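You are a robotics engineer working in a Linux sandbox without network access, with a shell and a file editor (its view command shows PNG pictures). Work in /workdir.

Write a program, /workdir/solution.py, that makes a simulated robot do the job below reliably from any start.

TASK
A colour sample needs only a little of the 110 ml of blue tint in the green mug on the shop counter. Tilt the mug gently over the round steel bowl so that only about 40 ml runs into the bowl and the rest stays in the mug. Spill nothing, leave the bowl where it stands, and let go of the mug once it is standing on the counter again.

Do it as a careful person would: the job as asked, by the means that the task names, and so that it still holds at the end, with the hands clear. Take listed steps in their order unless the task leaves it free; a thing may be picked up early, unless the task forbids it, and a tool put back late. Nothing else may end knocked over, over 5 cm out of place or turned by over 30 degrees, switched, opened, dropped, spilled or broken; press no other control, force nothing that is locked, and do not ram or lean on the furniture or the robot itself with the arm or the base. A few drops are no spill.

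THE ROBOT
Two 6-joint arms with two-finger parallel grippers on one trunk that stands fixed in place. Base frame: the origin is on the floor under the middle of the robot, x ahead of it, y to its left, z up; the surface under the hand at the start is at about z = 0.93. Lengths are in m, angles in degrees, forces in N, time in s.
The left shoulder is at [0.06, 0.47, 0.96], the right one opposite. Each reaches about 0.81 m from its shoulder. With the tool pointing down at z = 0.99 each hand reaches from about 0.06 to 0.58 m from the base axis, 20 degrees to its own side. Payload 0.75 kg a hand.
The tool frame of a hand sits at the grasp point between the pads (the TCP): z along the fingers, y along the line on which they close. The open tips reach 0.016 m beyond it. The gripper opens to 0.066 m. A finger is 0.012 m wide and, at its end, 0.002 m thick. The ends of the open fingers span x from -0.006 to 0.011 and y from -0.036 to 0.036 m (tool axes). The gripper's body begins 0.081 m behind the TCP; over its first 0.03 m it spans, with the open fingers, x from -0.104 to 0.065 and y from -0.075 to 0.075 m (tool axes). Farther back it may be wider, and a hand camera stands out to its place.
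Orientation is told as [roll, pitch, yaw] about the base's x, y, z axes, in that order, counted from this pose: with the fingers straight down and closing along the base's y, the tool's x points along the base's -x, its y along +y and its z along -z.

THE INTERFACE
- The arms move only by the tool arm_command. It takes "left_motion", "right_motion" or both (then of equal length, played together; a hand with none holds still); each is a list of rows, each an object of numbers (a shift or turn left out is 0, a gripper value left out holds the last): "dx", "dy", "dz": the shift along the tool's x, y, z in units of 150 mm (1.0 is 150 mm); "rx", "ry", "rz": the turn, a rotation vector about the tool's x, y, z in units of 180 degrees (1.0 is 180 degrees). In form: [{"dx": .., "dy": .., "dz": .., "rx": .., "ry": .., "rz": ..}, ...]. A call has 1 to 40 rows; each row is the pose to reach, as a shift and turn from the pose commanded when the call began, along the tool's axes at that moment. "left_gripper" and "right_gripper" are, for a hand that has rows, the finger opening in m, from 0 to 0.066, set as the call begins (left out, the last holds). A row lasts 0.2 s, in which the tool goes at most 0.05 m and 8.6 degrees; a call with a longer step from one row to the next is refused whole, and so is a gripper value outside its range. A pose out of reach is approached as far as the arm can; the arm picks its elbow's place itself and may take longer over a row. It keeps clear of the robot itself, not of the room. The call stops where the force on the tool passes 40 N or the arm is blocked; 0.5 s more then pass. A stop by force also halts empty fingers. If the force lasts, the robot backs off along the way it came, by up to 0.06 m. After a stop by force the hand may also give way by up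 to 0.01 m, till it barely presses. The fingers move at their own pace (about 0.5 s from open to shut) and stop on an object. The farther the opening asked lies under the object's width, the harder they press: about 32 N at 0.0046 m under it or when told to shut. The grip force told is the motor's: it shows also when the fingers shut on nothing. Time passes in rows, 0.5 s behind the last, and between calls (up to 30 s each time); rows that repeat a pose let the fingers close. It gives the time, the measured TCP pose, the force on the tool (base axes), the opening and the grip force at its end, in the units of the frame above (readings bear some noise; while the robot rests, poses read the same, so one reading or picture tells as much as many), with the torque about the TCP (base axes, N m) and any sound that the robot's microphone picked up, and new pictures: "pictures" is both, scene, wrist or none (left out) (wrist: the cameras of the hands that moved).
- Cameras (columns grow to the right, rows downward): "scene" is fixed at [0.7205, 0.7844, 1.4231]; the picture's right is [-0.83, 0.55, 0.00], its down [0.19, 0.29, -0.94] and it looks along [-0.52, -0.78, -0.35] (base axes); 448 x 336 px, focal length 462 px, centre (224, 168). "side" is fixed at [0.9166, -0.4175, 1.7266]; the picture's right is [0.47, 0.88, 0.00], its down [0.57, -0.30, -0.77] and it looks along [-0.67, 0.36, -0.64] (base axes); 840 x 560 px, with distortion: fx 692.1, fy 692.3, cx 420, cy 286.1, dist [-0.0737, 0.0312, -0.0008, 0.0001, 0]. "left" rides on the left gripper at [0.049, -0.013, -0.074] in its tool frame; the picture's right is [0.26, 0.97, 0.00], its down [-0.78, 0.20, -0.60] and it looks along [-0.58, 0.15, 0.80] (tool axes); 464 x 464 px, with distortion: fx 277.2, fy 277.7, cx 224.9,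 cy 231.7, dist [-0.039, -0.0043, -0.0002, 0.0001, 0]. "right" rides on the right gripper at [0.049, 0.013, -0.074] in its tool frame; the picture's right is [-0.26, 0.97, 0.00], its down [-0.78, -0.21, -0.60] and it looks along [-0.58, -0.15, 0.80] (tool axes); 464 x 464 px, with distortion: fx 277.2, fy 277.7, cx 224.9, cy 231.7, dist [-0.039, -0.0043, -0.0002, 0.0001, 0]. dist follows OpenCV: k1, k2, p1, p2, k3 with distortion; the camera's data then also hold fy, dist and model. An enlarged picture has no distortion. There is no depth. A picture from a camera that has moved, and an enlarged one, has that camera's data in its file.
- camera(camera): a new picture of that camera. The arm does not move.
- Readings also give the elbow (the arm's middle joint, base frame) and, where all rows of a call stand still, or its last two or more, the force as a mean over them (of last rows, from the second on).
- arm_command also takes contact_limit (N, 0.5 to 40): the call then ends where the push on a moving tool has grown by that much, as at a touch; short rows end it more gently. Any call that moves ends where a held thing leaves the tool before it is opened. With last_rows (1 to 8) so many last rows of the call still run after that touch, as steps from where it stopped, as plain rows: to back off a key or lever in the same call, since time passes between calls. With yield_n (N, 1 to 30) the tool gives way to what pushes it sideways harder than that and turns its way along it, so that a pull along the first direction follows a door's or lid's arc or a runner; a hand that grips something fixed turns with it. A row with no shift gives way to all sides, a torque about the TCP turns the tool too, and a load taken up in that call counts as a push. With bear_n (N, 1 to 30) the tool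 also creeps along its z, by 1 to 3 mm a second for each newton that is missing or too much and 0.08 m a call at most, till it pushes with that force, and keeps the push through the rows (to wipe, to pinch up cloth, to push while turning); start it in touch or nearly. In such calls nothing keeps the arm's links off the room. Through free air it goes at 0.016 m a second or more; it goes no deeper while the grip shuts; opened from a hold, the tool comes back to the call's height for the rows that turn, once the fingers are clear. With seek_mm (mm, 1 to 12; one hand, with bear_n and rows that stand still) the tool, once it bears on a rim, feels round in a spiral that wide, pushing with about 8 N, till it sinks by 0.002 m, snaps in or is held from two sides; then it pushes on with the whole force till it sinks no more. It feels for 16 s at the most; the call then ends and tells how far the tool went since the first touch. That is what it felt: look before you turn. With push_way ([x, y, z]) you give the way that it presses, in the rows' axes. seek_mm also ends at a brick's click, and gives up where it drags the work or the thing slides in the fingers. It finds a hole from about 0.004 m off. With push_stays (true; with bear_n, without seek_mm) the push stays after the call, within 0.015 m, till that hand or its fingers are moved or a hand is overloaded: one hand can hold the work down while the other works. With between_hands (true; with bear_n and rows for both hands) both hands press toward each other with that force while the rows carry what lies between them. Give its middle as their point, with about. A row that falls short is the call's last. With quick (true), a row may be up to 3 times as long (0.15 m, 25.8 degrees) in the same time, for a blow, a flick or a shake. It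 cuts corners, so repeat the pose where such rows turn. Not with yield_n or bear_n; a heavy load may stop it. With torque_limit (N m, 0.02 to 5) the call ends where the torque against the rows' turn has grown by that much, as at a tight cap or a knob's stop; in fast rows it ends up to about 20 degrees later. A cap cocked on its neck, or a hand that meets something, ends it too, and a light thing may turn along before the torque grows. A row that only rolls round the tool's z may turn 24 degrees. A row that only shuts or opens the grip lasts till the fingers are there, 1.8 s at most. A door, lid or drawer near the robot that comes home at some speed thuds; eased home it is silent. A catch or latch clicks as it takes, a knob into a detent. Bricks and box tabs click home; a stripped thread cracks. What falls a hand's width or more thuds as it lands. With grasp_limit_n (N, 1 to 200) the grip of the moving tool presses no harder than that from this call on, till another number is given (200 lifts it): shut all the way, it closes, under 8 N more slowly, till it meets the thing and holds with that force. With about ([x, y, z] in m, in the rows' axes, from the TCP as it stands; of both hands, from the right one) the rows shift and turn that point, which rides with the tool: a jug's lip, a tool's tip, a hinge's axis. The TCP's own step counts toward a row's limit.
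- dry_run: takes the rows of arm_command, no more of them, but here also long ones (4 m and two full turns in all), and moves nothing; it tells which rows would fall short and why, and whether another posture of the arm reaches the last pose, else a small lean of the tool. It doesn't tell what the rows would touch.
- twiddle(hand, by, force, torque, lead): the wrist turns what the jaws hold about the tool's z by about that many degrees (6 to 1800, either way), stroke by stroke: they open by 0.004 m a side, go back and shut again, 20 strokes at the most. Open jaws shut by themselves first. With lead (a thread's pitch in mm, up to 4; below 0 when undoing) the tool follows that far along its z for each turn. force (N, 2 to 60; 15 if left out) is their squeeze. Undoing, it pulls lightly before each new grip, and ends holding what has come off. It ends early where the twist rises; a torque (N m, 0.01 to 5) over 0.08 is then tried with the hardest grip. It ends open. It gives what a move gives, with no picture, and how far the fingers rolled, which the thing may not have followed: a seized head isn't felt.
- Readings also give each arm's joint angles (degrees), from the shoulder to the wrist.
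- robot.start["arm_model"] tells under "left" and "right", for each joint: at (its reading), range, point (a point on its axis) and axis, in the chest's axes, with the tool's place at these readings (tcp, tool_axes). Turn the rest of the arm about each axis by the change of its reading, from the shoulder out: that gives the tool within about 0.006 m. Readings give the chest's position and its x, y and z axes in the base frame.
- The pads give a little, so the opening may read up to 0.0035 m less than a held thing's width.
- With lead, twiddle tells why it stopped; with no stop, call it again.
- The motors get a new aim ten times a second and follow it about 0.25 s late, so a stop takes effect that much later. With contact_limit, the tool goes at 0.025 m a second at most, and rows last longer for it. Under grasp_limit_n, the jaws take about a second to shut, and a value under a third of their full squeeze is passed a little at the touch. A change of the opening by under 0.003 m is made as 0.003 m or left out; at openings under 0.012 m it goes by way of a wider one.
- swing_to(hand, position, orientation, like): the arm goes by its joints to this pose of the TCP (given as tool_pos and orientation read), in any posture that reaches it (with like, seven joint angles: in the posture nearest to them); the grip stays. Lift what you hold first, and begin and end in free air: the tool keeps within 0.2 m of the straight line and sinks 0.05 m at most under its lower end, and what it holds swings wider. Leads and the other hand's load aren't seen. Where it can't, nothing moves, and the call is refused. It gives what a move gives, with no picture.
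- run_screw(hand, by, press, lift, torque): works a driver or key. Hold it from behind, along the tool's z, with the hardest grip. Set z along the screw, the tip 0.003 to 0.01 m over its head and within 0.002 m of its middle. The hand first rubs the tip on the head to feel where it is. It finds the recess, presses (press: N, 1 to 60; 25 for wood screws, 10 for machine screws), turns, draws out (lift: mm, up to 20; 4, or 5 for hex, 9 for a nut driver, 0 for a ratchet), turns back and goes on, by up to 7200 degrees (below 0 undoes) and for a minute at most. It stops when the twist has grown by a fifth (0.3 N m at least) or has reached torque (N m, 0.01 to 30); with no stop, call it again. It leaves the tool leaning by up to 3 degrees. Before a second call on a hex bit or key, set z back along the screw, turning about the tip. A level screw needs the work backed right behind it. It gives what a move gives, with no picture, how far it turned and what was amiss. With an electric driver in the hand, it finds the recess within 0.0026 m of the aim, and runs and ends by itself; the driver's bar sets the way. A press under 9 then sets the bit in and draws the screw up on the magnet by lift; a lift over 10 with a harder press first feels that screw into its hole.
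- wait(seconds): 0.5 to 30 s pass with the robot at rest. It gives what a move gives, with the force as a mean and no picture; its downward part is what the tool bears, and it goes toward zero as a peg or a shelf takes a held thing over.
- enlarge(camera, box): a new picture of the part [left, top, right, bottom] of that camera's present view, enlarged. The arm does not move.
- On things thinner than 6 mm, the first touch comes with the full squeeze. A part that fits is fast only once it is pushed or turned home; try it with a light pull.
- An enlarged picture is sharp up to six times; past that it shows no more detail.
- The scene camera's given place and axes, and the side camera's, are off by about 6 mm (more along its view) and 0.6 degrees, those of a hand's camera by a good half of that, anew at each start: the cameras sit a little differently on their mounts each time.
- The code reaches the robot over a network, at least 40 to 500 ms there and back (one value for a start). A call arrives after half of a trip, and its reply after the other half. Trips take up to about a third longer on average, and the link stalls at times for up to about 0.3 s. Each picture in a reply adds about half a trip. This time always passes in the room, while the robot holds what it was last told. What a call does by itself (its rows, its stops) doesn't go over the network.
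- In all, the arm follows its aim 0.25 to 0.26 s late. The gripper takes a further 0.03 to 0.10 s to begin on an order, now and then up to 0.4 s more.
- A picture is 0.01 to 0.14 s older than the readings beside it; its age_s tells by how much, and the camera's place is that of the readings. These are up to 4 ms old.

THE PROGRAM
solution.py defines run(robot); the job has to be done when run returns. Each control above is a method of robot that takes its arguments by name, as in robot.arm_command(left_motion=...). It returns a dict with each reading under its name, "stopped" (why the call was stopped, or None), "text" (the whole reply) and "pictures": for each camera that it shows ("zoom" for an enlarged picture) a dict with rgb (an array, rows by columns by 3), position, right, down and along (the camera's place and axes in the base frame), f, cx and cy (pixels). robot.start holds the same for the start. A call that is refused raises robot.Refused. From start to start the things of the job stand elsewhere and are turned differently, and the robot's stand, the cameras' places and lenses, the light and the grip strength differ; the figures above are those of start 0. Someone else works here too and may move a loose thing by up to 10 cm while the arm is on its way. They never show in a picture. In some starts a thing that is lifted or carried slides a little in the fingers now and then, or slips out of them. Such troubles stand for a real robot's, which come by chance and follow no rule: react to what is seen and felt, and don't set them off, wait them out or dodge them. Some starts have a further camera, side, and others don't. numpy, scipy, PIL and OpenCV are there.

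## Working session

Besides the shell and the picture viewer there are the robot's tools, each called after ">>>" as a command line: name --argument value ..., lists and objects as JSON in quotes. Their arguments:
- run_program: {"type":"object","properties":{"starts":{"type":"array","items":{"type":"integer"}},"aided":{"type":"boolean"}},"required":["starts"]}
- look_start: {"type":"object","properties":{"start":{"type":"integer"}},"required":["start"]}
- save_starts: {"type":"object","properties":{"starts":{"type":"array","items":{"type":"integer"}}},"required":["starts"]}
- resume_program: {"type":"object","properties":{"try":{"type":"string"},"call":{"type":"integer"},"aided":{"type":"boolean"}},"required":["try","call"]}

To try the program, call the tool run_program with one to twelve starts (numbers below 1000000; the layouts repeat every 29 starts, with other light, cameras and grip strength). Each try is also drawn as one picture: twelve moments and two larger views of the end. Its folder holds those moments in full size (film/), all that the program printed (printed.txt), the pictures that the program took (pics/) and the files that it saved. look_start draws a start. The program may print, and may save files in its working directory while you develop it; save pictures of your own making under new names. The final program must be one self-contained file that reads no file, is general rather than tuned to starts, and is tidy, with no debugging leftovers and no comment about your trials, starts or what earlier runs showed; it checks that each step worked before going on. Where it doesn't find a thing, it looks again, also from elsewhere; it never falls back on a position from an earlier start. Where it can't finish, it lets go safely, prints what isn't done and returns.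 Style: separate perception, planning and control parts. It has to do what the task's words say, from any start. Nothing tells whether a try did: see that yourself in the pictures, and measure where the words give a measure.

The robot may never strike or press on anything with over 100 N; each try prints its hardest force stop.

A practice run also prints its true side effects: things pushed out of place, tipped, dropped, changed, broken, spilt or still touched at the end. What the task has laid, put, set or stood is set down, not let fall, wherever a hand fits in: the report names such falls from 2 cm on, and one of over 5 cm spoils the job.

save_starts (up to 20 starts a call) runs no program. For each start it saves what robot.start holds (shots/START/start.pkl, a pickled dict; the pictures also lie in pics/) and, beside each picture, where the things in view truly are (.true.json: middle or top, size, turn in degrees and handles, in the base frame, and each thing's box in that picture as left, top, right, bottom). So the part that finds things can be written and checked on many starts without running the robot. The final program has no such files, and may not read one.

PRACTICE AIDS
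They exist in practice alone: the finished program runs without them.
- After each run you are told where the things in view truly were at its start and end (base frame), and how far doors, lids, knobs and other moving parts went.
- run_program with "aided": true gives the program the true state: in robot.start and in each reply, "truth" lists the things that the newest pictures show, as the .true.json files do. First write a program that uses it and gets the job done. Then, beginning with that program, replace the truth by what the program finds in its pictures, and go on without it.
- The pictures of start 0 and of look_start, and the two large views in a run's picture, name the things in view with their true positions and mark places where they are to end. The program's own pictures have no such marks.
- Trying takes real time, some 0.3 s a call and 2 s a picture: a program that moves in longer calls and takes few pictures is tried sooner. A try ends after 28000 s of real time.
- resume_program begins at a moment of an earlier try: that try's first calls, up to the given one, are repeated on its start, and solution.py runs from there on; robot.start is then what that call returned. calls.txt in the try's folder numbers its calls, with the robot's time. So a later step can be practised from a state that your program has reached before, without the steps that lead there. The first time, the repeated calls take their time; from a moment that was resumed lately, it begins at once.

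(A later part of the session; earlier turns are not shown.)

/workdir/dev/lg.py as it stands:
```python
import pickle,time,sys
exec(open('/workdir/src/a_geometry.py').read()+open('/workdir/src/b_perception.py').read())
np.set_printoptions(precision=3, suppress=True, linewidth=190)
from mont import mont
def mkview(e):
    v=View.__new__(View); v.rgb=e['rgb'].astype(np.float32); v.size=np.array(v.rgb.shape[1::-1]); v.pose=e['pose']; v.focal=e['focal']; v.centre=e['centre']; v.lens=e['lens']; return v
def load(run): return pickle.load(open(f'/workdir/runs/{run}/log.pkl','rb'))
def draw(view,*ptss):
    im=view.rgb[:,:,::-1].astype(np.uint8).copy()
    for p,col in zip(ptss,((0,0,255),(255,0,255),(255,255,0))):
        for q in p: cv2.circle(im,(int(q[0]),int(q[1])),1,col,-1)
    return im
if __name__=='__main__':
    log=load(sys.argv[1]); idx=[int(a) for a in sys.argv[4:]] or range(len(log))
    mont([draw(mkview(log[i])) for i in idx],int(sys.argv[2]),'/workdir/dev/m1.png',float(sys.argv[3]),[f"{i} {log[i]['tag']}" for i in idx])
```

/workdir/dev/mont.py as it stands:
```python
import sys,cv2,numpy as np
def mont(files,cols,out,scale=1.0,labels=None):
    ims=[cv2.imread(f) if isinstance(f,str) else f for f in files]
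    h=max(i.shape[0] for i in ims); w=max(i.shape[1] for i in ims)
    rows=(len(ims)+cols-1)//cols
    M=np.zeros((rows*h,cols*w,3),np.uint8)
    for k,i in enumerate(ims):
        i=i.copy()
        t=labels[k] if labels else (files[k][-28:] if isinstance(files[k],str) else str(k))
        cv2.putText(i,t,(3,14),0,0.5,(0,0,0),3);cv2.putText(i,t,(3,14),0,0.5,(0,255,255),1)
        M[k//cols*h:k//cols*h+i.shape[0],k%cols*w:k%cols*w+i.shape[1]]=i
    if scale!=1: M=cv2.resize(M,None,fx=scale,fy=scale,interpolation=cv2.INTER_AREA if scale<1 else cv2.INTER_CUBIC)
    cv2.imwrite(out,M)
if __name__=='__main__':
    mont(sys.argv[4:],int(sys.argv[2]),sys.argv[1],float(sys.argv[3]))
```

>>> run_program --starts '[6,10,14,15,5]' --aided true

```text
start 6: the program ran to its end; ended at 163 s after 87 calls; force stops 0; side effects: spilled 48 ml or g; something was spilt; picture: runs/009_start6/film.png
truly, at the start (base frame, m): mug middle [0.367, 0.26, 0.977], turned -62.0 degrees; cleaner bowl middle [0.359, -0.036, 0.965], turned 85.0 degrees; coat button middle [0.56, -0.54, 0.937], turned 0.0 degrees; button blank middle [0.563, -0.41, 0.937], turned 0.0 degrees; coat button middle [0.56, -0.58, 0.937], turned 0.0 degrees; button blank middle [0.563, -0.35, 0.937], turned 0.0 degrees; coat button middle [0.56, -0.62, 0.937], turned 0.0 degrees; blank dish middle [0.585, -0.375, 0.941], turned 90.0 degrees; wool cone middle [0.575, 0.243, 0.99], turned 0.0 degrees; button dish middle [0.585, -0.6, 0.941], turned 90.0 degrees; leather disc middle [0.606, -0.41, 0.935], turned 0.0 degrees; coat button middle [0.61, -0.54, 0.937], turned 0.0 degrees; coat button middle [0.56, -0.66, 0.937], turned 0.0 degrees; coat button middle [0.61, -0.58, 0.937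], turned 0.0 degrees; leather disc middle [0.606, -0.35, 0.935], turned 0.0 degrees; wool cone middle [0.575, 0.358, 0.99], turned 0.0 degrees
truly, at the end (base frame, m): mug middle [0.37, 0.262, 0.977], turned -55.0 degrees; cleaner bowl middle [0.359, -0.036, 0.965], turned 85.0 degrees; wool cone middle [0.575, 0.358, 0.99], turned 0.0 degrees; wool cone middle [0.575, 0.243, 0.99], turned 0.0 degrees; ribbon reel middle [0.575, 0.503, 0.944], turned 0.0 degrees; ribbon meter crank middle [0.729, 0.385, 0.98], turned to -0.0 degrees (shut 0.0, open 360.0); ribbon reel middle [0.575, 0.618, 0.944], turned 0.0 degrees; brass eyelet middle [0.585, -0.028, 0.936], turned 0.0 degrees; ribbon meter turntable middle [0.805, 0.405, 0.996], turned to -0.0 degrees (shut 0.0, open 360.0); wool winder crank middle [0.735, 0.06, 0.985], turned to -0.0 degrees (shut 0.0, open 360.0); eyelet dish middle [0.585, -0.05, 0.941], turned 90.0 degrees
truly, parts that move: ribbon meter crank turns from 0 (shut) to 360 (open) degrees: -0 at the start, -0 to -0 on the way, -0 at the end; wool winder crank turns from 0 (shut) to 360 (open) degrees: -0 at the start, -0 to -0 on the way, -0 at the end; ribbon meter turntable turns from 0 (shut) to 360 (open) degrees: -0 at the start, -0 to -0 on the way, -0 at the end; wool winder turntable turns from 0 (shut) to 360 (open) degrees: -0 at the start, -0 to -0 on the way, -0 at the end; eyelet press lever turns from 0 (shut) to 55 (open) degrees: -0 at the start, -0 to -0 on the way, -0 at the end
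 89. -12.]
th50 sup 0.59 tilt 49.2 tcp [ 34.7  -0.  -12.9] toolz [ -3.  -17.7] true 48 w 0.0055 F 21 q [40.  2. 89. 28. 41. 80.]
th56 sup 0.59 tilt 55.9 tcp [ 34.5   0.  -12.8] toolz [ -2.7 -17.7] true 55 w 0.0055 F 19 q [40. -1. 96. 35. 32. 72.]
th60 sup 0.59 tilt 60.3 tcp [ 34.5   0.  -12.6] toolz [ -2.7 -17.6] true 59 w 0.0055 F 19 q [ 40.  -3. 101.  43.  26.  62.]
th63 sup 0.57 tilt 62.7 tcp [ 34.5   0.  -12.7] toolz [ -2.5 -17.7] true 61 w 0.0055 F 19 q [ 40.  -4. 104.  52.  23.  53.]
th66 sup 0.55 tilt 65.8 tcp [ 34.3  -0.  -13. ] toolz [ -2.7 -17.4] true 64 w 0.0055 F 19 q [ 40.  -5. 107.  61.  20.  42.]
th69 sup 0.54 tilt 69.1 tcp [ 34.8   0.  -12.6] toolz [ -2.5 -17.7] true 68 w 0.0055 F 18 q [ 40.  -6. 110.  78.  18.  24.]
th72 sup 0.53 tilt 71.1 tcp [ 34.9   0.  -12.6] toolz [ -2.3 -17.6] true 70 w 0.0055 F 19 q [ 40.  -6. 113.  92.  18.   9.]
th75 sup 0.43 tilt 74.6 tcp [ 34.6   0.  -12.6] toolz [ -2.3 -17.7] true 73 w 0.0055 F 18 q [ 40.  -6. 117. 112.  19. -11.]
th78 sup 0.48 tilt 77.1 tcp [ 34.7   0.  -12.6] toolz [ -2.1 -17.6] true 75 w 0.0055 F 17 q [ 40.  -7. 119. 123.  21. -23.]
monitor  true 75 w 0.066 F 5 q [ 60. -38.  88.  -3.  89. -12.]
th78 sup 0.46 tilt 77.8 tcp [ 35.8   0.  -12.3] toolz [ -2.1 -17.1] true 76 w 0.0055 F 7 q [ 40.  -7. 119. 125.  22. -25.]
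monitor  true 76 w 0.066 F 5 q [ 60. -38.  88.  -3.  89. -12.]
th74 sup 0.53 tilt 73.7 tcp [ 33.7   0.  -12.3] toolz [ -2.2 -17.5] true 72 w 0.0053 F 15 q [ 41.  -7. 115. 104.  18.  -4.]
th56 sup 0.64 tilt 55.3 tcp [ 33.7   0.  -12.4] toolz [ -2.2 -17.5] true 54 w 0.0053 F 20 q [40. -1. 96. 36. 33. 70.]
th40 sup 0.66 tilt 39.2 tcp [ 33.7  -0.  -12.6] toolz [ -2.4 -17.5] true 38 w 0.0053 F 23 q [40.  8. 76. 21. 56. 90.]
back sup 0.56 tilt 4.6 tcp [ 34.5   0.  -11.5] toolz [ -2.8 -14.6] true 3 w 0.0048 F 5 q [ 21.  -9. 104.  12.  69. 144.]
set sup 0.54 tilt 2.0 tcp [ 34.4  -0.  -11.6] toolz [ -2.3 -15.1] true 0 w 0.0048 F 19 q [ 21.  -6. 107.  12.  66. 142.]
open sup 0.66 tilt 2.1 tcp [ 34.5  -0.  -11.7] toolz [ -2.4 -14.9] true 0 w 0.0398 F 1 q [ 21.  -6. 107.  12.  66. 142.]
hover2 sup 0.79 tilt 2.5 tcp [34.5 -0.  37.9] toolz [ -2.2 -13.6] true 0 w 0.0398 F 9 q [ 21.  -6.  97.  12.  78. 145.]
posttop sup 1.00 tilt 0.3 tcp [  4.7   0.  104.2] toolz [ 19.1 -28.2] true 0 w 0.066 F 16 q [ 24. -20. 103.  16.  65. 151.]
postobl sup 0.63 tilt 2.1 tcp [50.9 -0.  70.3] toolz [  4. -33.] true 0 w 0.066 F 6 q [ 15. -15. 106.  22.  62. 139.]
.
.
.
.
.
.
.
.
.
.
.
.
.
.
.
.
.
.
.
.
.
.
.
.
.

start 10: the program crashed; ended at 31 s after 17 calls; force stops 1, the hardest at 45 N; side effects: mug is still touched; picture: runs/009_start10/film.png
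truly, at the start (base frame, m): mug middle [0.345, 0.227, 0.977], turned -64.0 degrees; cleaner bowl middle [0.323, -0.046, 0.965], turned 42.0 degrees; wool cone middle [0.471, 0.215, 0.99], turned 0.0 degrees; wool cone middle [0.471, 0.1, 0.99], turned 0.0 degrees; button blank middle [0.563, -0.46, 0.937], turned 0.0 degrees; button blank middle [0.563, -0.4, 0.937], turned 0.0 degrees; ribbon reel middle [0.471, 0.36, 0.944], turned 0.0 degrees; coat button middle [0.56, -0.59, 0.937], turned 0.0 degrees; blank dish middle [0.585, -0.425, 0.941], turned 90.0 degrees; coat button middle [0.56, -0.63, 0.937], turned 0.0 degrees; leather disc middle [0.606, -0.46, 0.935], turned 0.0 degrees; leather disc middle [0.606, -0.4, 0.935], turned 0.0 degrees; coat button middle [0.56, -0.67, 0.937], turned 0.0 degrees; coat button middle [0.61, -0.59, 0.937], turned 0.0 degrees; button dish middle [0.585, -0.65, 0.941], turned 90.0 degrees; ribbon reel middle [0.471, 0.475, 0.944], turned 0.0 degrees
truly, at the end (base frame, m): mug middle [0.344, 0.228, 0.979], turned -64.0 degrees; cleaner bowl middle [0.323, -0.046, 0.965], turned 42.0 degrees; wool cone middle [0.471, 0.215, 0.99], turned 0.0 degrees; ribbon reel middle [0.471, 0.36, 0.944], turned 0.0 degrees; wool cone middle [0.471, 0.1, 0.99], turned 0.0 degrees; ribbon reel middle [0.471, 0.475, 0.944], turned 0.0 degrees; ribbon meter crank middle [0.729, 0.335, 0.98], turned to -0.0 degrees (shut 0.0, open 360.0); brass eyelet middle [0.585, -0.078, 0.936], turned 0.0 degrees; eyelet dish middle [0.585, -0.1, 0.941], turned 90.0 degrees; wool winder crank middle [0.735, 0.01, 0.985], turned to -0.0 degrees (shut 0.0, open 360.0); brass eyelet middle [0.585, -0.124, 0.936], turned 0.0 degrees; ribbon meter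 turntable middle [0.805, 0.355, 0.996], turned to -0.0 degrees (shut 0.0, open 360.0)
truly, parts that move: ribbon meter crank turns from 0 (shut) to 360 (open) degrees: -0 at the start, -0 to -0 on the way, -0 at the end; ribbon meter turntable turns from 0 (shut) to 360 (open) degrees: -0 at the start, -0 to -0 on the way, -0 at the end; wool winder crank turns from 0 (shut) to 360 (open) degrees: -0 at the start, -0 to -0 on the way, -0 at the end
lookout  true 0 w 0.066 F 13 q [ 62. -38.  88.  -1.  88. -14.]
[ 0.001 -0.006  0.018]
lo_bowl  true 0 w 0.066 F 13 q [ 62. -38.  88.  -1.  88. -14.]
lookout  true 0 w 0.066 F 5 q [ 62. -38.  88.  -2.  90. -13.]
[0.    0.002 0.003]
lo_bowl  true 0 w 0.066 F 5 q [ 62. -38.  88.  -2.  90. -13.]
plan 24.233262390260375 30.0 150.0
pretop sup 1.00 tilt 0.3 tcp [  8.7   0.  118.2] toolz [ -7.2 -34. ] true 0 w 0.066 F 6 q [ 29. -18. 103.  20.  66. 146.]
preobl sup 0.75 tilt 1.6 tcp [50.4  0.  69.3] toolz [  1.7 -34.5] true 0 w 0.066 F 6 q [ 22. -13. 108.  25.  59. 134.]
hover sup 0.68 tilt 2.0 tcp [34.2 -0.  41.2] toolz [  5.1 -33.9] true 0 w 0.04 F 13 q [ 25. -13. 114.  26.  53. 134.]
down sup 0.62 tilt 1.6 tcp [34.2 -0.  -2.6] toolz [  5.2 -36.7] true 0 w 0.0398 F 19 q [ 24. -12. 122.  33.  43. 127.]
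down sup 0.60 tilt 2.1 tcp [34.9  0.  -5.1] toolz [  6.9 -34.9] true 1 w 0.04 F 34 q [ 24. -12. 122.  33.  43. 127.]
Traceback (most recent call last):
  File "solution.py", line 690, in run
    L.move(want,(0.01,2)); rim=see('down',rim)
    ~~~~~~^^^^^^^^^^^^^^^
  File "solution.py", line 604, in move
    self.follow(straight(self.pose, pose), pace, **options)
    ~~~~~~~~~~~^^^^^^^^^^^^^^^^^^^^^^^^^^^^^^^^^^^^^^^^^^^^
  File "solution.py", line 601, in follow
    self.track(np.unwrap(self.arm.joints(poses), period=360, axis=0), pace, **options)
    ~~~~~~~~~~^^^^^^^^^^^^^^^^^^^^^^^^^^^^^^^^^^^^^^^^^^^^^^^^^^^^^^^^^^^^^^^^^^^^^^^^
  File "solution.py", line 598, in track
    self.play(np.array(aims), opening)
    ~~~~~~~~~^^^^^^^^^^^^^^^^^^^^^^^^^
  File "solution.py", line 577, in play
    raise Trouble(f"the {self.side} arm was stopped: {self.reading['stopped']}")
<run_path>.Trouble: the left arm was stopped: stopped in row 3 (left hand): the force on the tool passed its limit at 45 N (the readings are from after the stop); the commanded pose is now the measured one

start 14: the program ran to its end; ended at 160 s after 92 calls; force stops 0; side effects: spilled 88 ml or g; something was spilt; picture: runs/009_start14/film.png
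truly, at the start (base frame, m): mug middle [0.348, 0.364, 0.977], turned 175.0 degrees; cleaner bowl middle [0.346, 0.02, 0.965], turned 121.0 degrees; button blank middle [0.563, -0.46, 0.937], turned 0.0 degrees; button blank middle [0.563, -0.4, 0.937], turned 0.0 degrees; coat button middle [0.56, -0.59, 0.937], turned 0.0 degrees; blank dish middle [0.585, -0.425, 0.941], turned 90.0 degrees; coat button middle [0.56, -0.63, 0.937], turned 0.0 degrees; leather disc middle [0.606, -0.46, 0.935], turned 0.0 degrees; leather disc middle [0.606, -0.4, 0.935], turned 0.0 degrees; coat button middle [0.56, -0.67, 0.937], turned 0.0 degrees; coat button middle [0.61, -0.59, 0.937], turned 0.0 degrees; wool cone middle [0.575, 0.35, 0.99], turned 0.0 degrees; button dish middle [0.585, -0.65, 0.941], turned 90.0 degrees; coat button middle [0.61, -0.63, 0.937], turned 0.0 degrees; wool cone middle [0.575, 0.235, 0.99], turned 0.0 degrees; coat button middle [0.56, -0.71, 0.937], turned 0.0 degrees
truly, at the end (base frame, m): mug middle [0.344, 0.357, 0.977], turned -172.0 degrees; cleaner bowl middle [0.346, 0.02, 0.965], turned 121.0 degrees; wool cone middle [0.575, 0.35, 0.99], turned 0.0 degrees; ribbon reel middle [0.575, 0.495, 0.944], turned 0.0 degrees; wool cone middle [0.575, 0.235, 0.99], turned 0.0 degrees; ribbon reel middle [0.575, 0.61, 0.944], turned 0.0 degrees; ribbon meter crank middle [0.729, 0.335, 0.98], turned to -0.0 degrees (shut 0.0, open 360.0)
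truly, parts that move: ribbon meter crank turns from 0 (shut) to 360 (open) degrees: -0 at the start, -0 to -0 on the way, -0 at the end; ribbon pinch lever turns from 0 (shut) to 60 (open) degrees: 0 at the start, 0 to 0 on the way, 0 at the end; ribbon meter turntable turns from 0 (shut) to 360 (open) degrees: -0 at the start, -0 to -0 on the way, -0 at the end; wool winder crank turns from 0 (shut) to 360 (open) degrees: -0 at the start, -0 to -0 on the way, -0 at the end; ribbon meter zero key slides from 0 (shut) to 3 (open) mm: -0 at the start, -0 to -0 on the way, -0 at the end
 0.0074 F 3 q [  60.   -7.  110.  -74.   71. -133.]
th60 sup 0.67 tilt 59.3 tcp [34.9  0.  -8.3] toolz [ -0.5 -27. ] true 58 w 0.0074 F 3 q [  61.   -7.  111.  -78.   73. -131.]
th66 sup 0.67 tilt 65.6 tcp [35.3  0.  -8.1] toolz [ -0.1 -26.8] true 64 w 0.007 F 3 q [  63.   -4.  114.  -84.   76. -127.]
th72 sup 0.65 tilt 71.4 tcp [34.7  0.  -9.1] toolz [ -0.7 -27.1] true 70 w 0.007 F 4 q [  64.   -2.  117.  -90.   79. -123.]
th78 sup 0.66 tilt 77.2 tcp [34.6 -0.  -8.8] toolz [ -0.7 -27. ] true 76 w 0.007 F 2 q [  66.    0.  119.  -95.   83. -120.]
th84 sup 0.66 tilt 83.3 tcp [34.6  0.  -8.3] toolz [ -0.2 -27. ] true 83 w 0.007 F 2 q [  67.    2.  121. -100.   87. -119.]
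th90 sup 0.66 tilt 89.1 tcp [35.   0.  -8.8] toolz [ -0.3 -27. ] true 88 w 0.007 F 3 q [  68.    3.  121. -104.   91. -120.]
th96 sup 0.68 tilt 94.8 tcp [34.7  0.  -8.4] toolz [ -0.3 -27. ] true 94 w 0.007 F 3 q [  68.    5.  121. -108.   94. -120.]
th102 sup 0.64 tilt 100.8 tcp [34.4  0.  -8.4] toolz [  0.1 -27. ] true 100 w 0.007 F 3 q [  68.    6.  122. -113.   98. -121.]
monitor  true 100 w 0.0659 F 8 q [ 63. -38.  89.  -2.  86. -13.]
th102 sup 0.65 tilt 101.2 tcp [34.4 -0.  -9.5] toolz [ -0.7 -27.5] true 100 w 0.007 F 2 q [  68.    6.  122. -113.   98. -122.]
monitor  true 100 w 0.0659 F 8 q [ 63. -38.  89.  -2.  86. -13.]
th98 sup 0.64 tilt 96.6 tcp [33.7  0.  -9. ] toolz [ -0.9 -27.5] true 96 w 0.007 F 11 q [  68.    6.  122. -110.   95. -120.]
th56 sup 0.65 tilt 54.8 tcp [33.3  0.  -9.5] toolz [ -0.9 -26.8] true 53 w 0.007 F 12 q [  60.   -7.  109.  -73.   71. -133.]
th40 sup 0.66 tilt 39.3 tcp [ 33.1   0.  -10.1] toolz [ -1.2 -26. ] true 37 w 0.007 F 10 q [  53.   -9.  102.  -54.   67. -145.]
back sup 0.59 tilt 5.0 tcp [34.2  0.  -8.8] toolz [ -2.  -25.9] true 2 w 0.007 F 4 q [  36.  -23.  119.  -29.   71. -111.]
set sup 0.61 tilt 3.9 tcp [33.9  0.  -9.2] toolz [ -0.9 -27.3] true 1 w 0.007 F 12 q [  35.  -22.  126.  -30.   64. -107.]
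open sup 0.76 tilt 3.0 tcp [ 32.9   0.  -11.2] toolz [ -3.  -27.7] true 0 w 0.04 F 4 q [  35.  -22.  126.  -30.   64. -107.]
hover2 sup 0.80 tilt 4.1 tcp [30.8 -0.  44.6] toolz [ -3.6 -26.5] true 0 w 0.04 F 8 q [  36.  -23.  116.  -28.   75. -113.]
posttop sup 1.00 tilt 0.3 tcp [  4.6  -0.  106.8] toolz [  4.1 -44.8] true 0 w 0.0659 F 13 q [  45.  -20.  106.  -44.   82. -104.]
postobl sup 0.66 tilt 3.2 tcp [51.5  0.  73.4] toolz [  9.8 -40.7] true 0 w 0.0659 F 13 q [  41.  -28.  119.  -44.   76. -103.]
.
.
.
.
.
.
.
.
.
.
.
.
.
.
.
.
.
.
.
.
.
.
.
.
.

start 15: the program crashed; ended at 51 s after 35 calls; force stops 1, the hardest at 40 N; side effects: mug tipped; mug is still touched; picture: runs/009_start15/film.png
truly, at the start (base frame, m): mug middle [0.437, 0.279, 0.977], turned 69.0 degrees; cleaner bowl middle [0.408, -0.03, 0.965], turned 104.0 degrees; button blank middle [0.613, -0.46, 0.937], turned 0.0 degrees; button blank middle [0.613, -0.4, 0.937], turned 0.0 degrees; coat button middle [0.61, -0.59, 0.937], turned 0.0 degrees; blank dish middle [0.635, -0.425, 0.941], turned 90.0 degrees; coat button middle [0.61, -0.63, 0.937], turned 0.0 degrees; wool cone middle [0.625, 0.218, 0.99], turned 0.0 degrees; leather disc middle [0.656, -0.46, 0.935], turned 0.0 degrees; leather disc middle [0.656, -0.4, 0.935], turned 0.0 degrees; wool cone middle [0.625, 0.333, 0.99], turned 0.0 degrees; coat button middle [0.61, -0.67, 0.937], turned 0.0 degrees; coat button middle [0.66, -0.59, 0.937], turned 0.0 degrees; button dish middle [0.635, -0.65, 0.941], turned 90.0 degrees
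truly, at the end (base frame, m): mug middle [0.472, -0.001, 1.077], turned -30.0 degrees; cleaner bowl middle [0.408, -0.03, 0.965], turned 104.0 degrees; brass eyelet middle [0.635, -0.078, 0.936], turned 0.0 degrees; eyelet dish middle [0.635, -0.1, 0.941], turned 90.0 degrees; brass eyelet middle [0.635, -0.124, 0.936], turned 0.0 degrees; wool cone middle [0.625, 0.218, 0.99], turned 0.0 degrees; leather luggage tag middle [0.62, -0.245, 0.931], turned 90.0 degrees; wool winder crank middle [0.785, 0.01, 0.985], turned to -0.0 degrees (shut 0.0, open 360.0); wool cone middle [0.625, 0.333, 0.99], turned 0.0 degrees; wool winder turntable middle [0.855, 0.035, 1.012], turned to -0.0 degrees (shut 0.0, open 360.0)
truly, parts that move: ribbon meter crank turns from 0 (shut) to 360 (open) degrees: -0 at the start, -0 to -0 on the way, -0 at the end; ribbon meter turntable turns from 0 (shut) to 360 (open) degrees: -0 at the start, -0 to -0 on the way, -0 at the end; wool winder crank turns from 0 (shut) to 360 (open) degrees: -0 at the start, -0 to -0 on the way, -0 at the end; wool winder turntable turns from 0 (shut) to 360 (open) degrees: -0 at the start, -0 to -0 on the way, -0 at the end; eyelet press lever turns from 0 (shut) to 55 (open) degrees: -0 at the start, -0 to -0 on the way, -0 at the end
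3.  17.  62. -35. 107. -86.]
preobl sup 0.76 tilt 2.7 tcp [46.5  0.  65.8] toolz [  5.1 -33.2] true 0 w 0.066 F 20 q [ 46.   7.  81. -34. 101. -78.]
hover sup 0.73 tilt 2.9 tcp [34.6  0.  48.7] toolz [  4.  -34.7] true 0 w 0.04 F 7 q [ 47.   8.  84. -36.  95. -74.]
down sup 0.79 tilt 2.7 tcp [ 30.9   0.  -13.2] toolz [  3.7 -36.2] true 0 w 0.04 F 6 q [ 46.  11.  93. -36.  87. -67.]
down sup 0.80 tilt 2.5 tcp [ 33.4   0.  -19. ] toolz [  4.7 -34.7] true 0 w 0.04 F 17 q [ 46.  10.  95. -35.  85. -67.]
down sup 0.80 tilt 2.6 tcp [ 35.   -0.  -18.2] toolz [  4.1 -34.6] true 0 w 0.04 F 6 q [ 46.  10.  95. -34.  85. -68.]
shut sup 0.65 tilt 4.0 tcp [ 32.1   0.  -17.3] toolz [  6.3 -32.2] true 2 w 0.0114 F 4 q [ 46.  10.  95. -34.  85. -68.]
lift sup 0.64 tilt 5.1 tcp [ 33.5   0.  -17.1] toolz [  3.2 -30.5] true 4 w 0.0094 F 13 q [ 46.   9.  89. -34.  91. -72.]
level sup 0.61 tilt 3.5 tcp [ 33.5   0.  -16.9] toolz [  3.2 -30.6] true 1 w 0.0094 F 20 q [ 44.   9.  86. -29.  93. -70.]
carry 7.859995921238465
th40 sup 0.57 tilt 48.8 tcp [ 34.9   0.  -14.1] toolz [ -2.  -17.6] true 48 w 0.0049 F 19 q [  65.   33.   47.  -58.   74. -147.]
monitor  true 48 w 0.066 F 9 q [ 56. -38.  88.  -2.  87. -13.]
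th50 sup 0.56 tilt 49.8 tcp [ 38.9   0.  -12. ] toolz [ -1.4 -18. ] true 49 w 0.0049 F 14 q [  66.   49.   16.  -56.   93. -173.]
Traceback (most recent call last):
  File "solution.py", line 706, in run
    L.follow(pouring(stn,np.linspace(th0,th,8),hold,target)@hold.tool,(0.006,1.5 if th<58 else 0.6)); th0=th
    ~~~~~~~~^^^^^^^^^^^^^^^^^^^^^^^^^^^^^^^^^^^^^^^^^^^^^^^^^^^^^^^^^^^^^^^^^^^^^^^^^^^^^^^^^^^^^^^^
  File "solution.py", line 601, in follow
    self.track(np.unwrap(self.arm.joints(poses), period=360, axis=0), pace, **options)
    ~~~~~~~~~~^^^^^^^^^^^^^^^^^^^^^^^^^^^^^^^^^^^^^^^^^^^^^^^^^^^^^^^^^^^^^^^^^^^^^^^^
  File "solution.py", line 598, in track
    self.play(np.array(aims), opening)
    ~~~~~~~~~^^^^^^^^^^^^^^^^^^^^^^^^^
  File "solution.py", line 577, in play
    raise Trouble(f"the {self.side} arm was stopped: {self.reading['stopped']}")
<run_path>.Trouble: the left arm was stopped: stopped in row 8 (left hand): the force on the tool passed its limit at 40 N (the readings are from after the stop); the commanded pose is now the measured one

start 5: the program ran to its end; ended at 140 s after 84 calls; force stops 0; side effects: spilled 16 ml or g; something was spilt; picture: runs/009_start5/film.png
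truly, at the start (base frame, m): mug middle [0.404, 0.392, 0.977], turned -30.0 degrees; cleaner bowl middle [0.438, 0.036, 0.965], turned 100.0 degrees; button blank middle [0.563, -0.41, 0.937], turned 0.0 degrees; coat button middle [0.56, -0.54, 0.937], turned 0.0 degrees; coat button middle [0.56, -0.58, 0.937], turned 0.0 degrees; button blank middle [0.563, -0.35, 0.937], turned 0.0 degrees; blank dish middle [0.585, -0.375, 0.941], turned 90.0 degrees; coat button middle [0.56, -0.62, 0.937], turned 0.0 degrees; wool cone middle [0.575, 0.34, 0.99], turned 0.0 degrees; leather disc middle [0.606, -0.41, 0.935], turned 0.0 degrees; button dish middle [0.585, -0.6, 0.941], turned 90.0 degrees; coat button middle [0.61, -0.54, 0.937], turned 0.0 degrees; coat button middle [0.56, -0.66, 0.937], turned 0.0 degrees; leather disc middle [0.606, -0.35, 0.935], turned 0.0 degrees; coat button middle [0.61, -0.58, 0.937], turned 0.0 degrees; wool cone middle [0.575, 0.455, 0.99], turned 0.0 degrees
truly, at the end (base frame, m): mug middle [0.404, 0.398, 0.977], turned -20.0 degrees; cleaner bowl middle [0.438, 0.036, 0.965], turned 100.0 degrees; wool cone middle [0.575, 0.455, 0.99], turned 0.0 degrees; wool cone middle [0.575, 0.34, 0.99], turned 0.0 degrees; ribbon reel middle [0.575, 0.6, 0.944], turned 0.0 degrees; ribbon meter crank middle [0.729, 0.385, 0.98], turned to -0.0 degrees (shut 0.0, open 360.0); ribbon reel middle [0.575, 0.715, 0.944], turned 0.0 degrees; ribbon pinch lever middle [0.778, 0.578, 1.029], turned to 0.0 degrees (shut 0.0, open 60.0); ribbon meter turntable middle [0.805, 0.405, 0.996], turned to -0.0 degrees (shut 0.0, open 360.0)
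truly, parts that move: ribbon meter crank turns from 0 (shut) to 360 (open) degrees: -0 at the start, -0 to -0 on the way, -0 at the end; ribbon meter turntable turns from 0 (shut) to 360 (open) degrees: -0 at the start, -0 to -0 on the way, -0 at the end; ribbon pinch lever turns from 0 (shut) to 60 (open) degrees: 0 at the start, 0 to 0 on the way, 0 at the end; wool winder crank turns from 0 (shut) to 360 (open) degrees: -0 at the start, -0 to -0 on the way, -0 at the end; wool winder turntable turns from 0 (shut) to 360 (open) degrees: -0 at the start, -0 to -0 on the way, -0 at the end
 true 35 w 0.0051 F 10 q [22. -1. 89. 32. 58. 84.]
monitor  true 35 w 0.0659 F 8 q [ 57. -38.  88.  -2.  84. -13.]
th50 sup 0.39 tilt 47.5 tcp [ 36.7  -0.  -17.1] toolz [ -0.8 -14.9] true 44 w 0.0051 F 19 q [ 20.  -6. 101.  45.  45.  68.]
th56 sup 0.36 tilt 53.6 tcp [ 36.7   0.  -17.2] toolz [  0.1 -15.4] true 51 w 0.0047 F 18 q [ 19.  -9. 107.  57.  40.  55.]
th60 sup 0.35 tilt 57.4 tcp [ 36.6   0.  -16.9] toolz [  0.2 -15.1] true 55 w 0.0047 F 17 q [ 19. -10. 111.  65.  37.  46.]
th63 sup 0.34 tilt 59.8 tcp [ 36.2   0.  -17.3] toolz [  0.5 -15.2] true 59 w 0.0047 F 18 q [ 18. -11. 114.  73.  37.  38.]
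th66 sup 0.32 tilt 63.3 tcp [ 36.9  -0.  -17. ] toolz [  0.4 -14.9] true 62 w 0.0047 F 18 q [ 18. -12. 117.  81.  36.  29.]
th69 sup 0.33 tilt 66.3 tcp [ 36.8  -0.  -17.3] toolz [  0.3 -14.8] true 65 w 0.0047 F 17 q [ 17. -12. 119.  89.  37.  21.]
th72 sup 0.30 tilt 70.1 tcp [ 36.4   0.  -16.8] toolz [  0.1 -13.9] true 69 w 0.0047 F 16 q [ 16. -12. 122.  97.  38.  11.]
th75 sup 0.30 tilt 73.0 tcp [ 36.7   0.  -16.9] toolz [  0.1 -14. ] true 72 w 0.0047 F 9 q [ 16. -12. 125. 104.  39.   4.]
monitor  true 72 w 0.0659 F 8 q [ 57. -38.  88.  -2.  84. -13.]
th75 sup 0.28 tilt 73.8 tcp [ 37.   -0.  -15.4] toolz [  0.5 -12.8] true 72 w 0.0047 F 3 q [ 16. -12. 125. 105.  40.   3.]
monitor  true 72 w 0.0659 F 8 q [ 57. -38.  88.  -2.  84. -13.]
th71 sup 0.30 tilt 68.5 tcp [ 35.3  -0.  -16.6] toolz [  0.  -14.1] true 67 w 0.0047 F 15 q [ 17. -12. 122.  95.  37.  15.]
th56 sup 0.34 tilt 53.2 tcp [ 35.6   0.  -17.1] toolz [  0.2 -14.3] true 50 w 0.0047 F 19 q [ 19.  -9. 107.  56.  40.  56.]
th40 sup 0.38 tilt 37.2 tcp [ 35.9   0.  -16.9] toolz [  0.1 -14.7] true 33 w 0.0047 F 21 q [21. -2. 90. 34. 56. 82.]
back sup 0.34 tilt 5.6 tcp [ 36.5  -0.  -17.1] toolz [  0.4 -13.9] true 1 w 0.0047 F 3 q [  2. -12. 107.   9.  69. 131.]
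set sup 0.40 tilt 3.4 tcp [ 36.3   0.  -17.4] toolz [  0.9 -15.4] true 1 w 0.0047 F 21 q [  2. -10. 113.   9.  62. 131.]
open sup 0.48 tilt 4.7 tcp [ 36.8   0.  -21.4] toolz [ -0.3 -14.3] true 0 w 0.0398 F 7 q [  2. -10. 113.   9.  62. 131.]
hover2 sup 0.80 tilt 4.3 tcp [39.2  0.  31.6] toolz [  0.1 -13. ] true 0 w 0.0398 F 9 q [  2. -11. 103.   8.  73. 133.]
posttop sup 0.89 tilt 0.2 tcp [ 1.9  0.  97.7] toolz [-29.7  -1.2] true 0 w 0.0659 F 9 q [  0. -19. 101.  19.  75. 139.]
postobl sup 0.76 tilt 4.9 tcp [57.4  0.  66.9] toolz [  2.3 -28.3] true 0 w 0.0659 F 14 q [ -7. -12. 101.  23.  71. 129.]
.
.
.
.
.
.
.
.
.
.
.
.
.
.
.
.
.
.
.
.
.
.
.
.
.
```

```bash
cd /workdir && for s in 6 14 15 5; do echo == $s; grep -E "^\[|^plan|^down|^shut|^lift|^level|^th40|^carry" runs/009_start$s/printed.txt | head -12 | cut -c1-150; done; cd dev; python3 - <<'E'
from lg import *
ims=[]
for s in (6,10,14,15,5):
    log=load(f'009_start{s}'); ims+=[draw(mkview(log[i])) for i in (0,2)]
    m=[e for e in log if e['tag']=='monitor']
    if m: ims.append(draw(mkview(m[0])))
mont(ims,5,'m1.png',0.8)
E
```

```text
== 6
[-0.     0.    -0.001]
[0.004 0.002 0.008]
plan 25.063560440490676 40.0 140.0
down sup 0.62 tilt 1.8 tcp [ 31.5  -0.  -12. ] toolz [  3.9 -35.8] true 0 w 0.04 F 8 q [ 17. -15. 123.  30.  44. 131.]
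down sup 0.59 tilt 1.7 tcp [ 34.7  -0.  -16.9] toolz [  3.2 -35. ] true 0 w 0.04 F 7 q [ 17. -15. 123.  29.  43. 132.]
shut sup 0.51 tilt 3.7 tcp [ 31.1   0.  -17.4] toolz [  7.6 -33.5] true 2 w 0.012 F 7 q [ 18. -15. 123.  28.  43. 133.]
lift sup 0.55 tilt 14.7 tcp [ 33.7   0.  -14.8] toolz [ -2.9 -22.1] true 13 w 0.0064 F 12 q [ 17. -17. 118.  26.  49. 137.]
level sup 0.55 tilt 2.3 tcp [ 34.1  -0.  -15.2] toolz [ -2.9 -22.1] true 1 w 0.0064 F 17 q [ 19. -11. 107.  16.  65. 142.]
carry 26.628408335564615
th40 sup 0.61 tilt 40.6 tcp [ 34.   -0.  -11.9] toolz [ -2.9 -17.9] true 39 w 0.0055 F 17 q [38.  9. 77. 29. 56. 84.]
th40 sup 0.66 tilt 39.2 tcp [ 33.7  -0.  -12.6] toolz [ -2.4 -17.5] true 38 w 0.0053 F 23 q [40.  8. 76. 21. 56. 90.]
== 14
[ 0.003 -0.001  0.004]
[-0.001 -0.    -0.004]
plan 36.72572188122603 120.0 220.0
down sup 0.74 tilt 1.3 tcp [ 35.7   0.  -10.4] toolz [  9.1 -44.5] true 0 w 0.04 F 7 q [ 43. -21. 132. -51.  63. -84.]
down sup 0.76 tilt 3.3 tcp [ 35.4   0.  -13.5] toolz [  7.9 -42.2] true 2 w 0.0396 F 8 q [ 44. -21. 132. -51.  64. -84.]
down sup 0.77 tilt 4.9 tcp [ 34.6   0.  -14.3] toolz [  6.8 -42.2] true 4 w 0.04 F 13 q [ 45. -21. 133. -52.  64. -82.]
shut sup 0.64 tilt 7.6 tcp [ 30.3   0.  -13. ] toolz [ 11.6 -39.2] true 6 w 0.0137 F 9 q [ 46. -21. 133. -53.  65. -82.]
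lift sup 0.60 tilt 21.1 tcp [34.1  0.  -9. ] toolz [ -1.8 -27.3] true 19 w 0.0074 F 11 q [ 46. -24. 128. -51.  69. -88.]
level sup 0.60 tilt 5.2 tcp [33.9  0.  -9.2] toolz [ -1.7 -27.4] true 2 w 0.0074 F 15 q [  37.  -24.  120.  -31.   71. -108.]
carry 24.992915252344773
th40 sup 0.67 tilt 40.1 tcp [33.9 -0.  -9.1] toolz [ -1.7 -27. ] true 38 w 0.0074 F 17 q [  53.   -9.  102.  -55.   66. -144.]
th40 sup 0.66 tilt 39.3 tcp [ 33.1   0.  -10.1] toolz [ -1.2 -26. ] true 37 w 0.007 F 10 q [  53.   -9.  102.  -54.   67. -145.]
== 15
[ 0.    -0.     0.003]
[-0.001 -0.002  0.005]
plan 15.9378831026863 150.0 210.0
down sup 0.79 tilt 2.7 tcp [ 30.9   0.  -13.2] toolz [  3.7 -36.2] true 0 w 0.04 F 6 q [ 46.  11.  93. -36.  87. -67.]
down sup 0.80 tilt 2.5 tcp [ 33.4   0.  -19. ] toolz [  4.7 -34.7] true 0 w 0.04 F 17 q [ 46.  10.  95. -35.  85. -67.]
down sup 0.80 tilt 2.6 tcp [ 35.   -0.  -18.2] toolz [  4.1 -34.6] true 0 w 0.04 F 6 q [ 46.  10.  95. -34.  85. -68.]
shut sup 0.65 tilt 4.0 tcp [ 32.1   0.  -17.3] toolz [  6.3 -32.2] true 2 w 0.0114 F 4 q [ 46.  10.  95. -34.  85. -68.]
lift sup 0.64 tilt 5.1 tcp [ 33.5   0.  -17.1] toolz [  3.2 -30.5] true 4 w 0.0094 F 13 q [ 46.   9.  89. -34.  91. -72.]
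level sup 0.61 tilt 3.5 tcp [ 33.5   0.  -16.9] toolz [  3.2 -30.6] true 1 w 0.0094 F 20 q [ 44.   9.  86. -29.  93. -70.]
carry 7.859995921238465
th40 sup 0.57 tilt 48.8 tcp [ 34.9   0.  -14.1] toolz [ -2.  -17.6] true 48 w 0.0049 F 19 q [  65.   33.   47.  -58.   74. -147.]
== 5
[-0.    -0.001  0.007]
[-0.003 -0.    -0.   ]
plan 26.859366198174435 50.0 140.0
down sup 0.68 tilt 4.6 tcp [ 36.2   0.  -13.5] toolz [  5.8 -30.6] true 0 w 0.0402 F 8 q [ -4. -16. 122.  27.  49. 122.]
down sup 0.58 tilt 4.7 tcp [ 35.1  -0.  -19.5] toolz [  1.7 -29.4] true 0 w 0.0402 F 5 q [ -4. -16. 123.  26.  50. 123.]
shut sup 0.48 tilt 4.9 tcp [ 34.4  -0.  -20.6] toolz [  3.9 -28.1] true 1 w 0.0101 F 6 q [ -4. -16. 123.  26.  50. 122.]
lift sup 0.41 tilt 17.4 tcp [ 36.9   0.  -17.2] toolz [ -2.9 -16. ] true 15 w 0.0055 F 11 q [ -4. -17. 117.  24.  56. 127.]
level sup 0.37 tilt 6.6 tcp [ 36.3   0.  -18.1] toolz [ -3.7 -14.7] true 2 w 0.0055 F 18 q [ -0. -12. 107.  13.  70. 134.]
carry 35.4321110071314
th40 sup 0.41 tilt 38.4 tcp [ 36.4  -0.  -17.1] toolz [ -2.3 -15.4] true 35 w 0.0051 F 10 q [22. -1. 89. 32. 58. 84.]
th40 sup 0.38 tilt 37.2 tcp [ 35.9   0.  -16.9] toolz [  0.1 -14.7] true 33 w 0.0047 F 21 q [21. -2. 90. 34. 56. 82.]
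```

View /workdir/dev/m1.png

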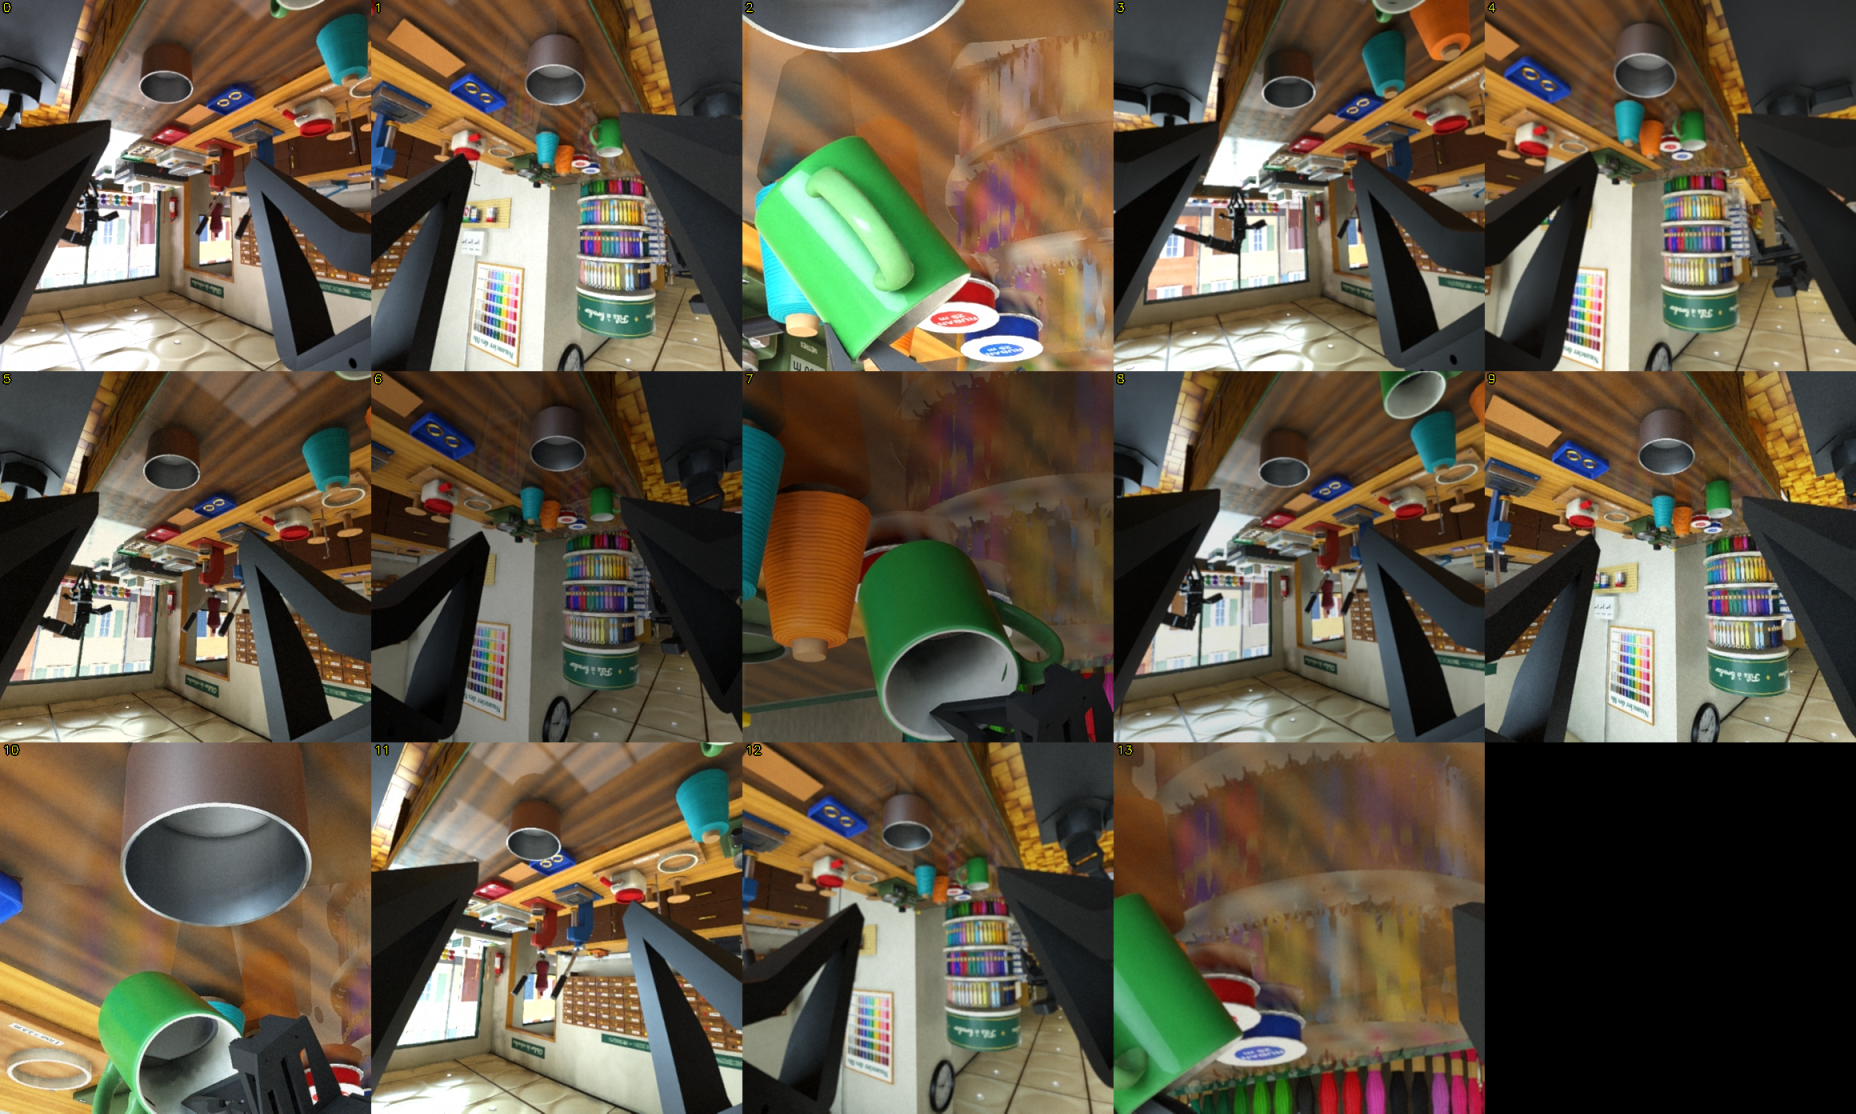

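```bash
cd /workdir/dev; python3 - <<'E'
from lg import *
ims=[];lab=[]
for s,tags in ((6,'level th40 th60 th69 th75 th78'),(14,'level th40 th60 th72 th78 th102'),(5,'level th40 th60 th66 th72 th75')):
    log=load(f'009_start{s}')
    for t in tags.split():
        e=[e for e in log if e['tag']==t][0]; ims.append(draw(mkview(e))); lab.append(f'{s} {t}')
mont(ims,6,'m1.png',0.68,lab)
E
```

```text
(no output)
```

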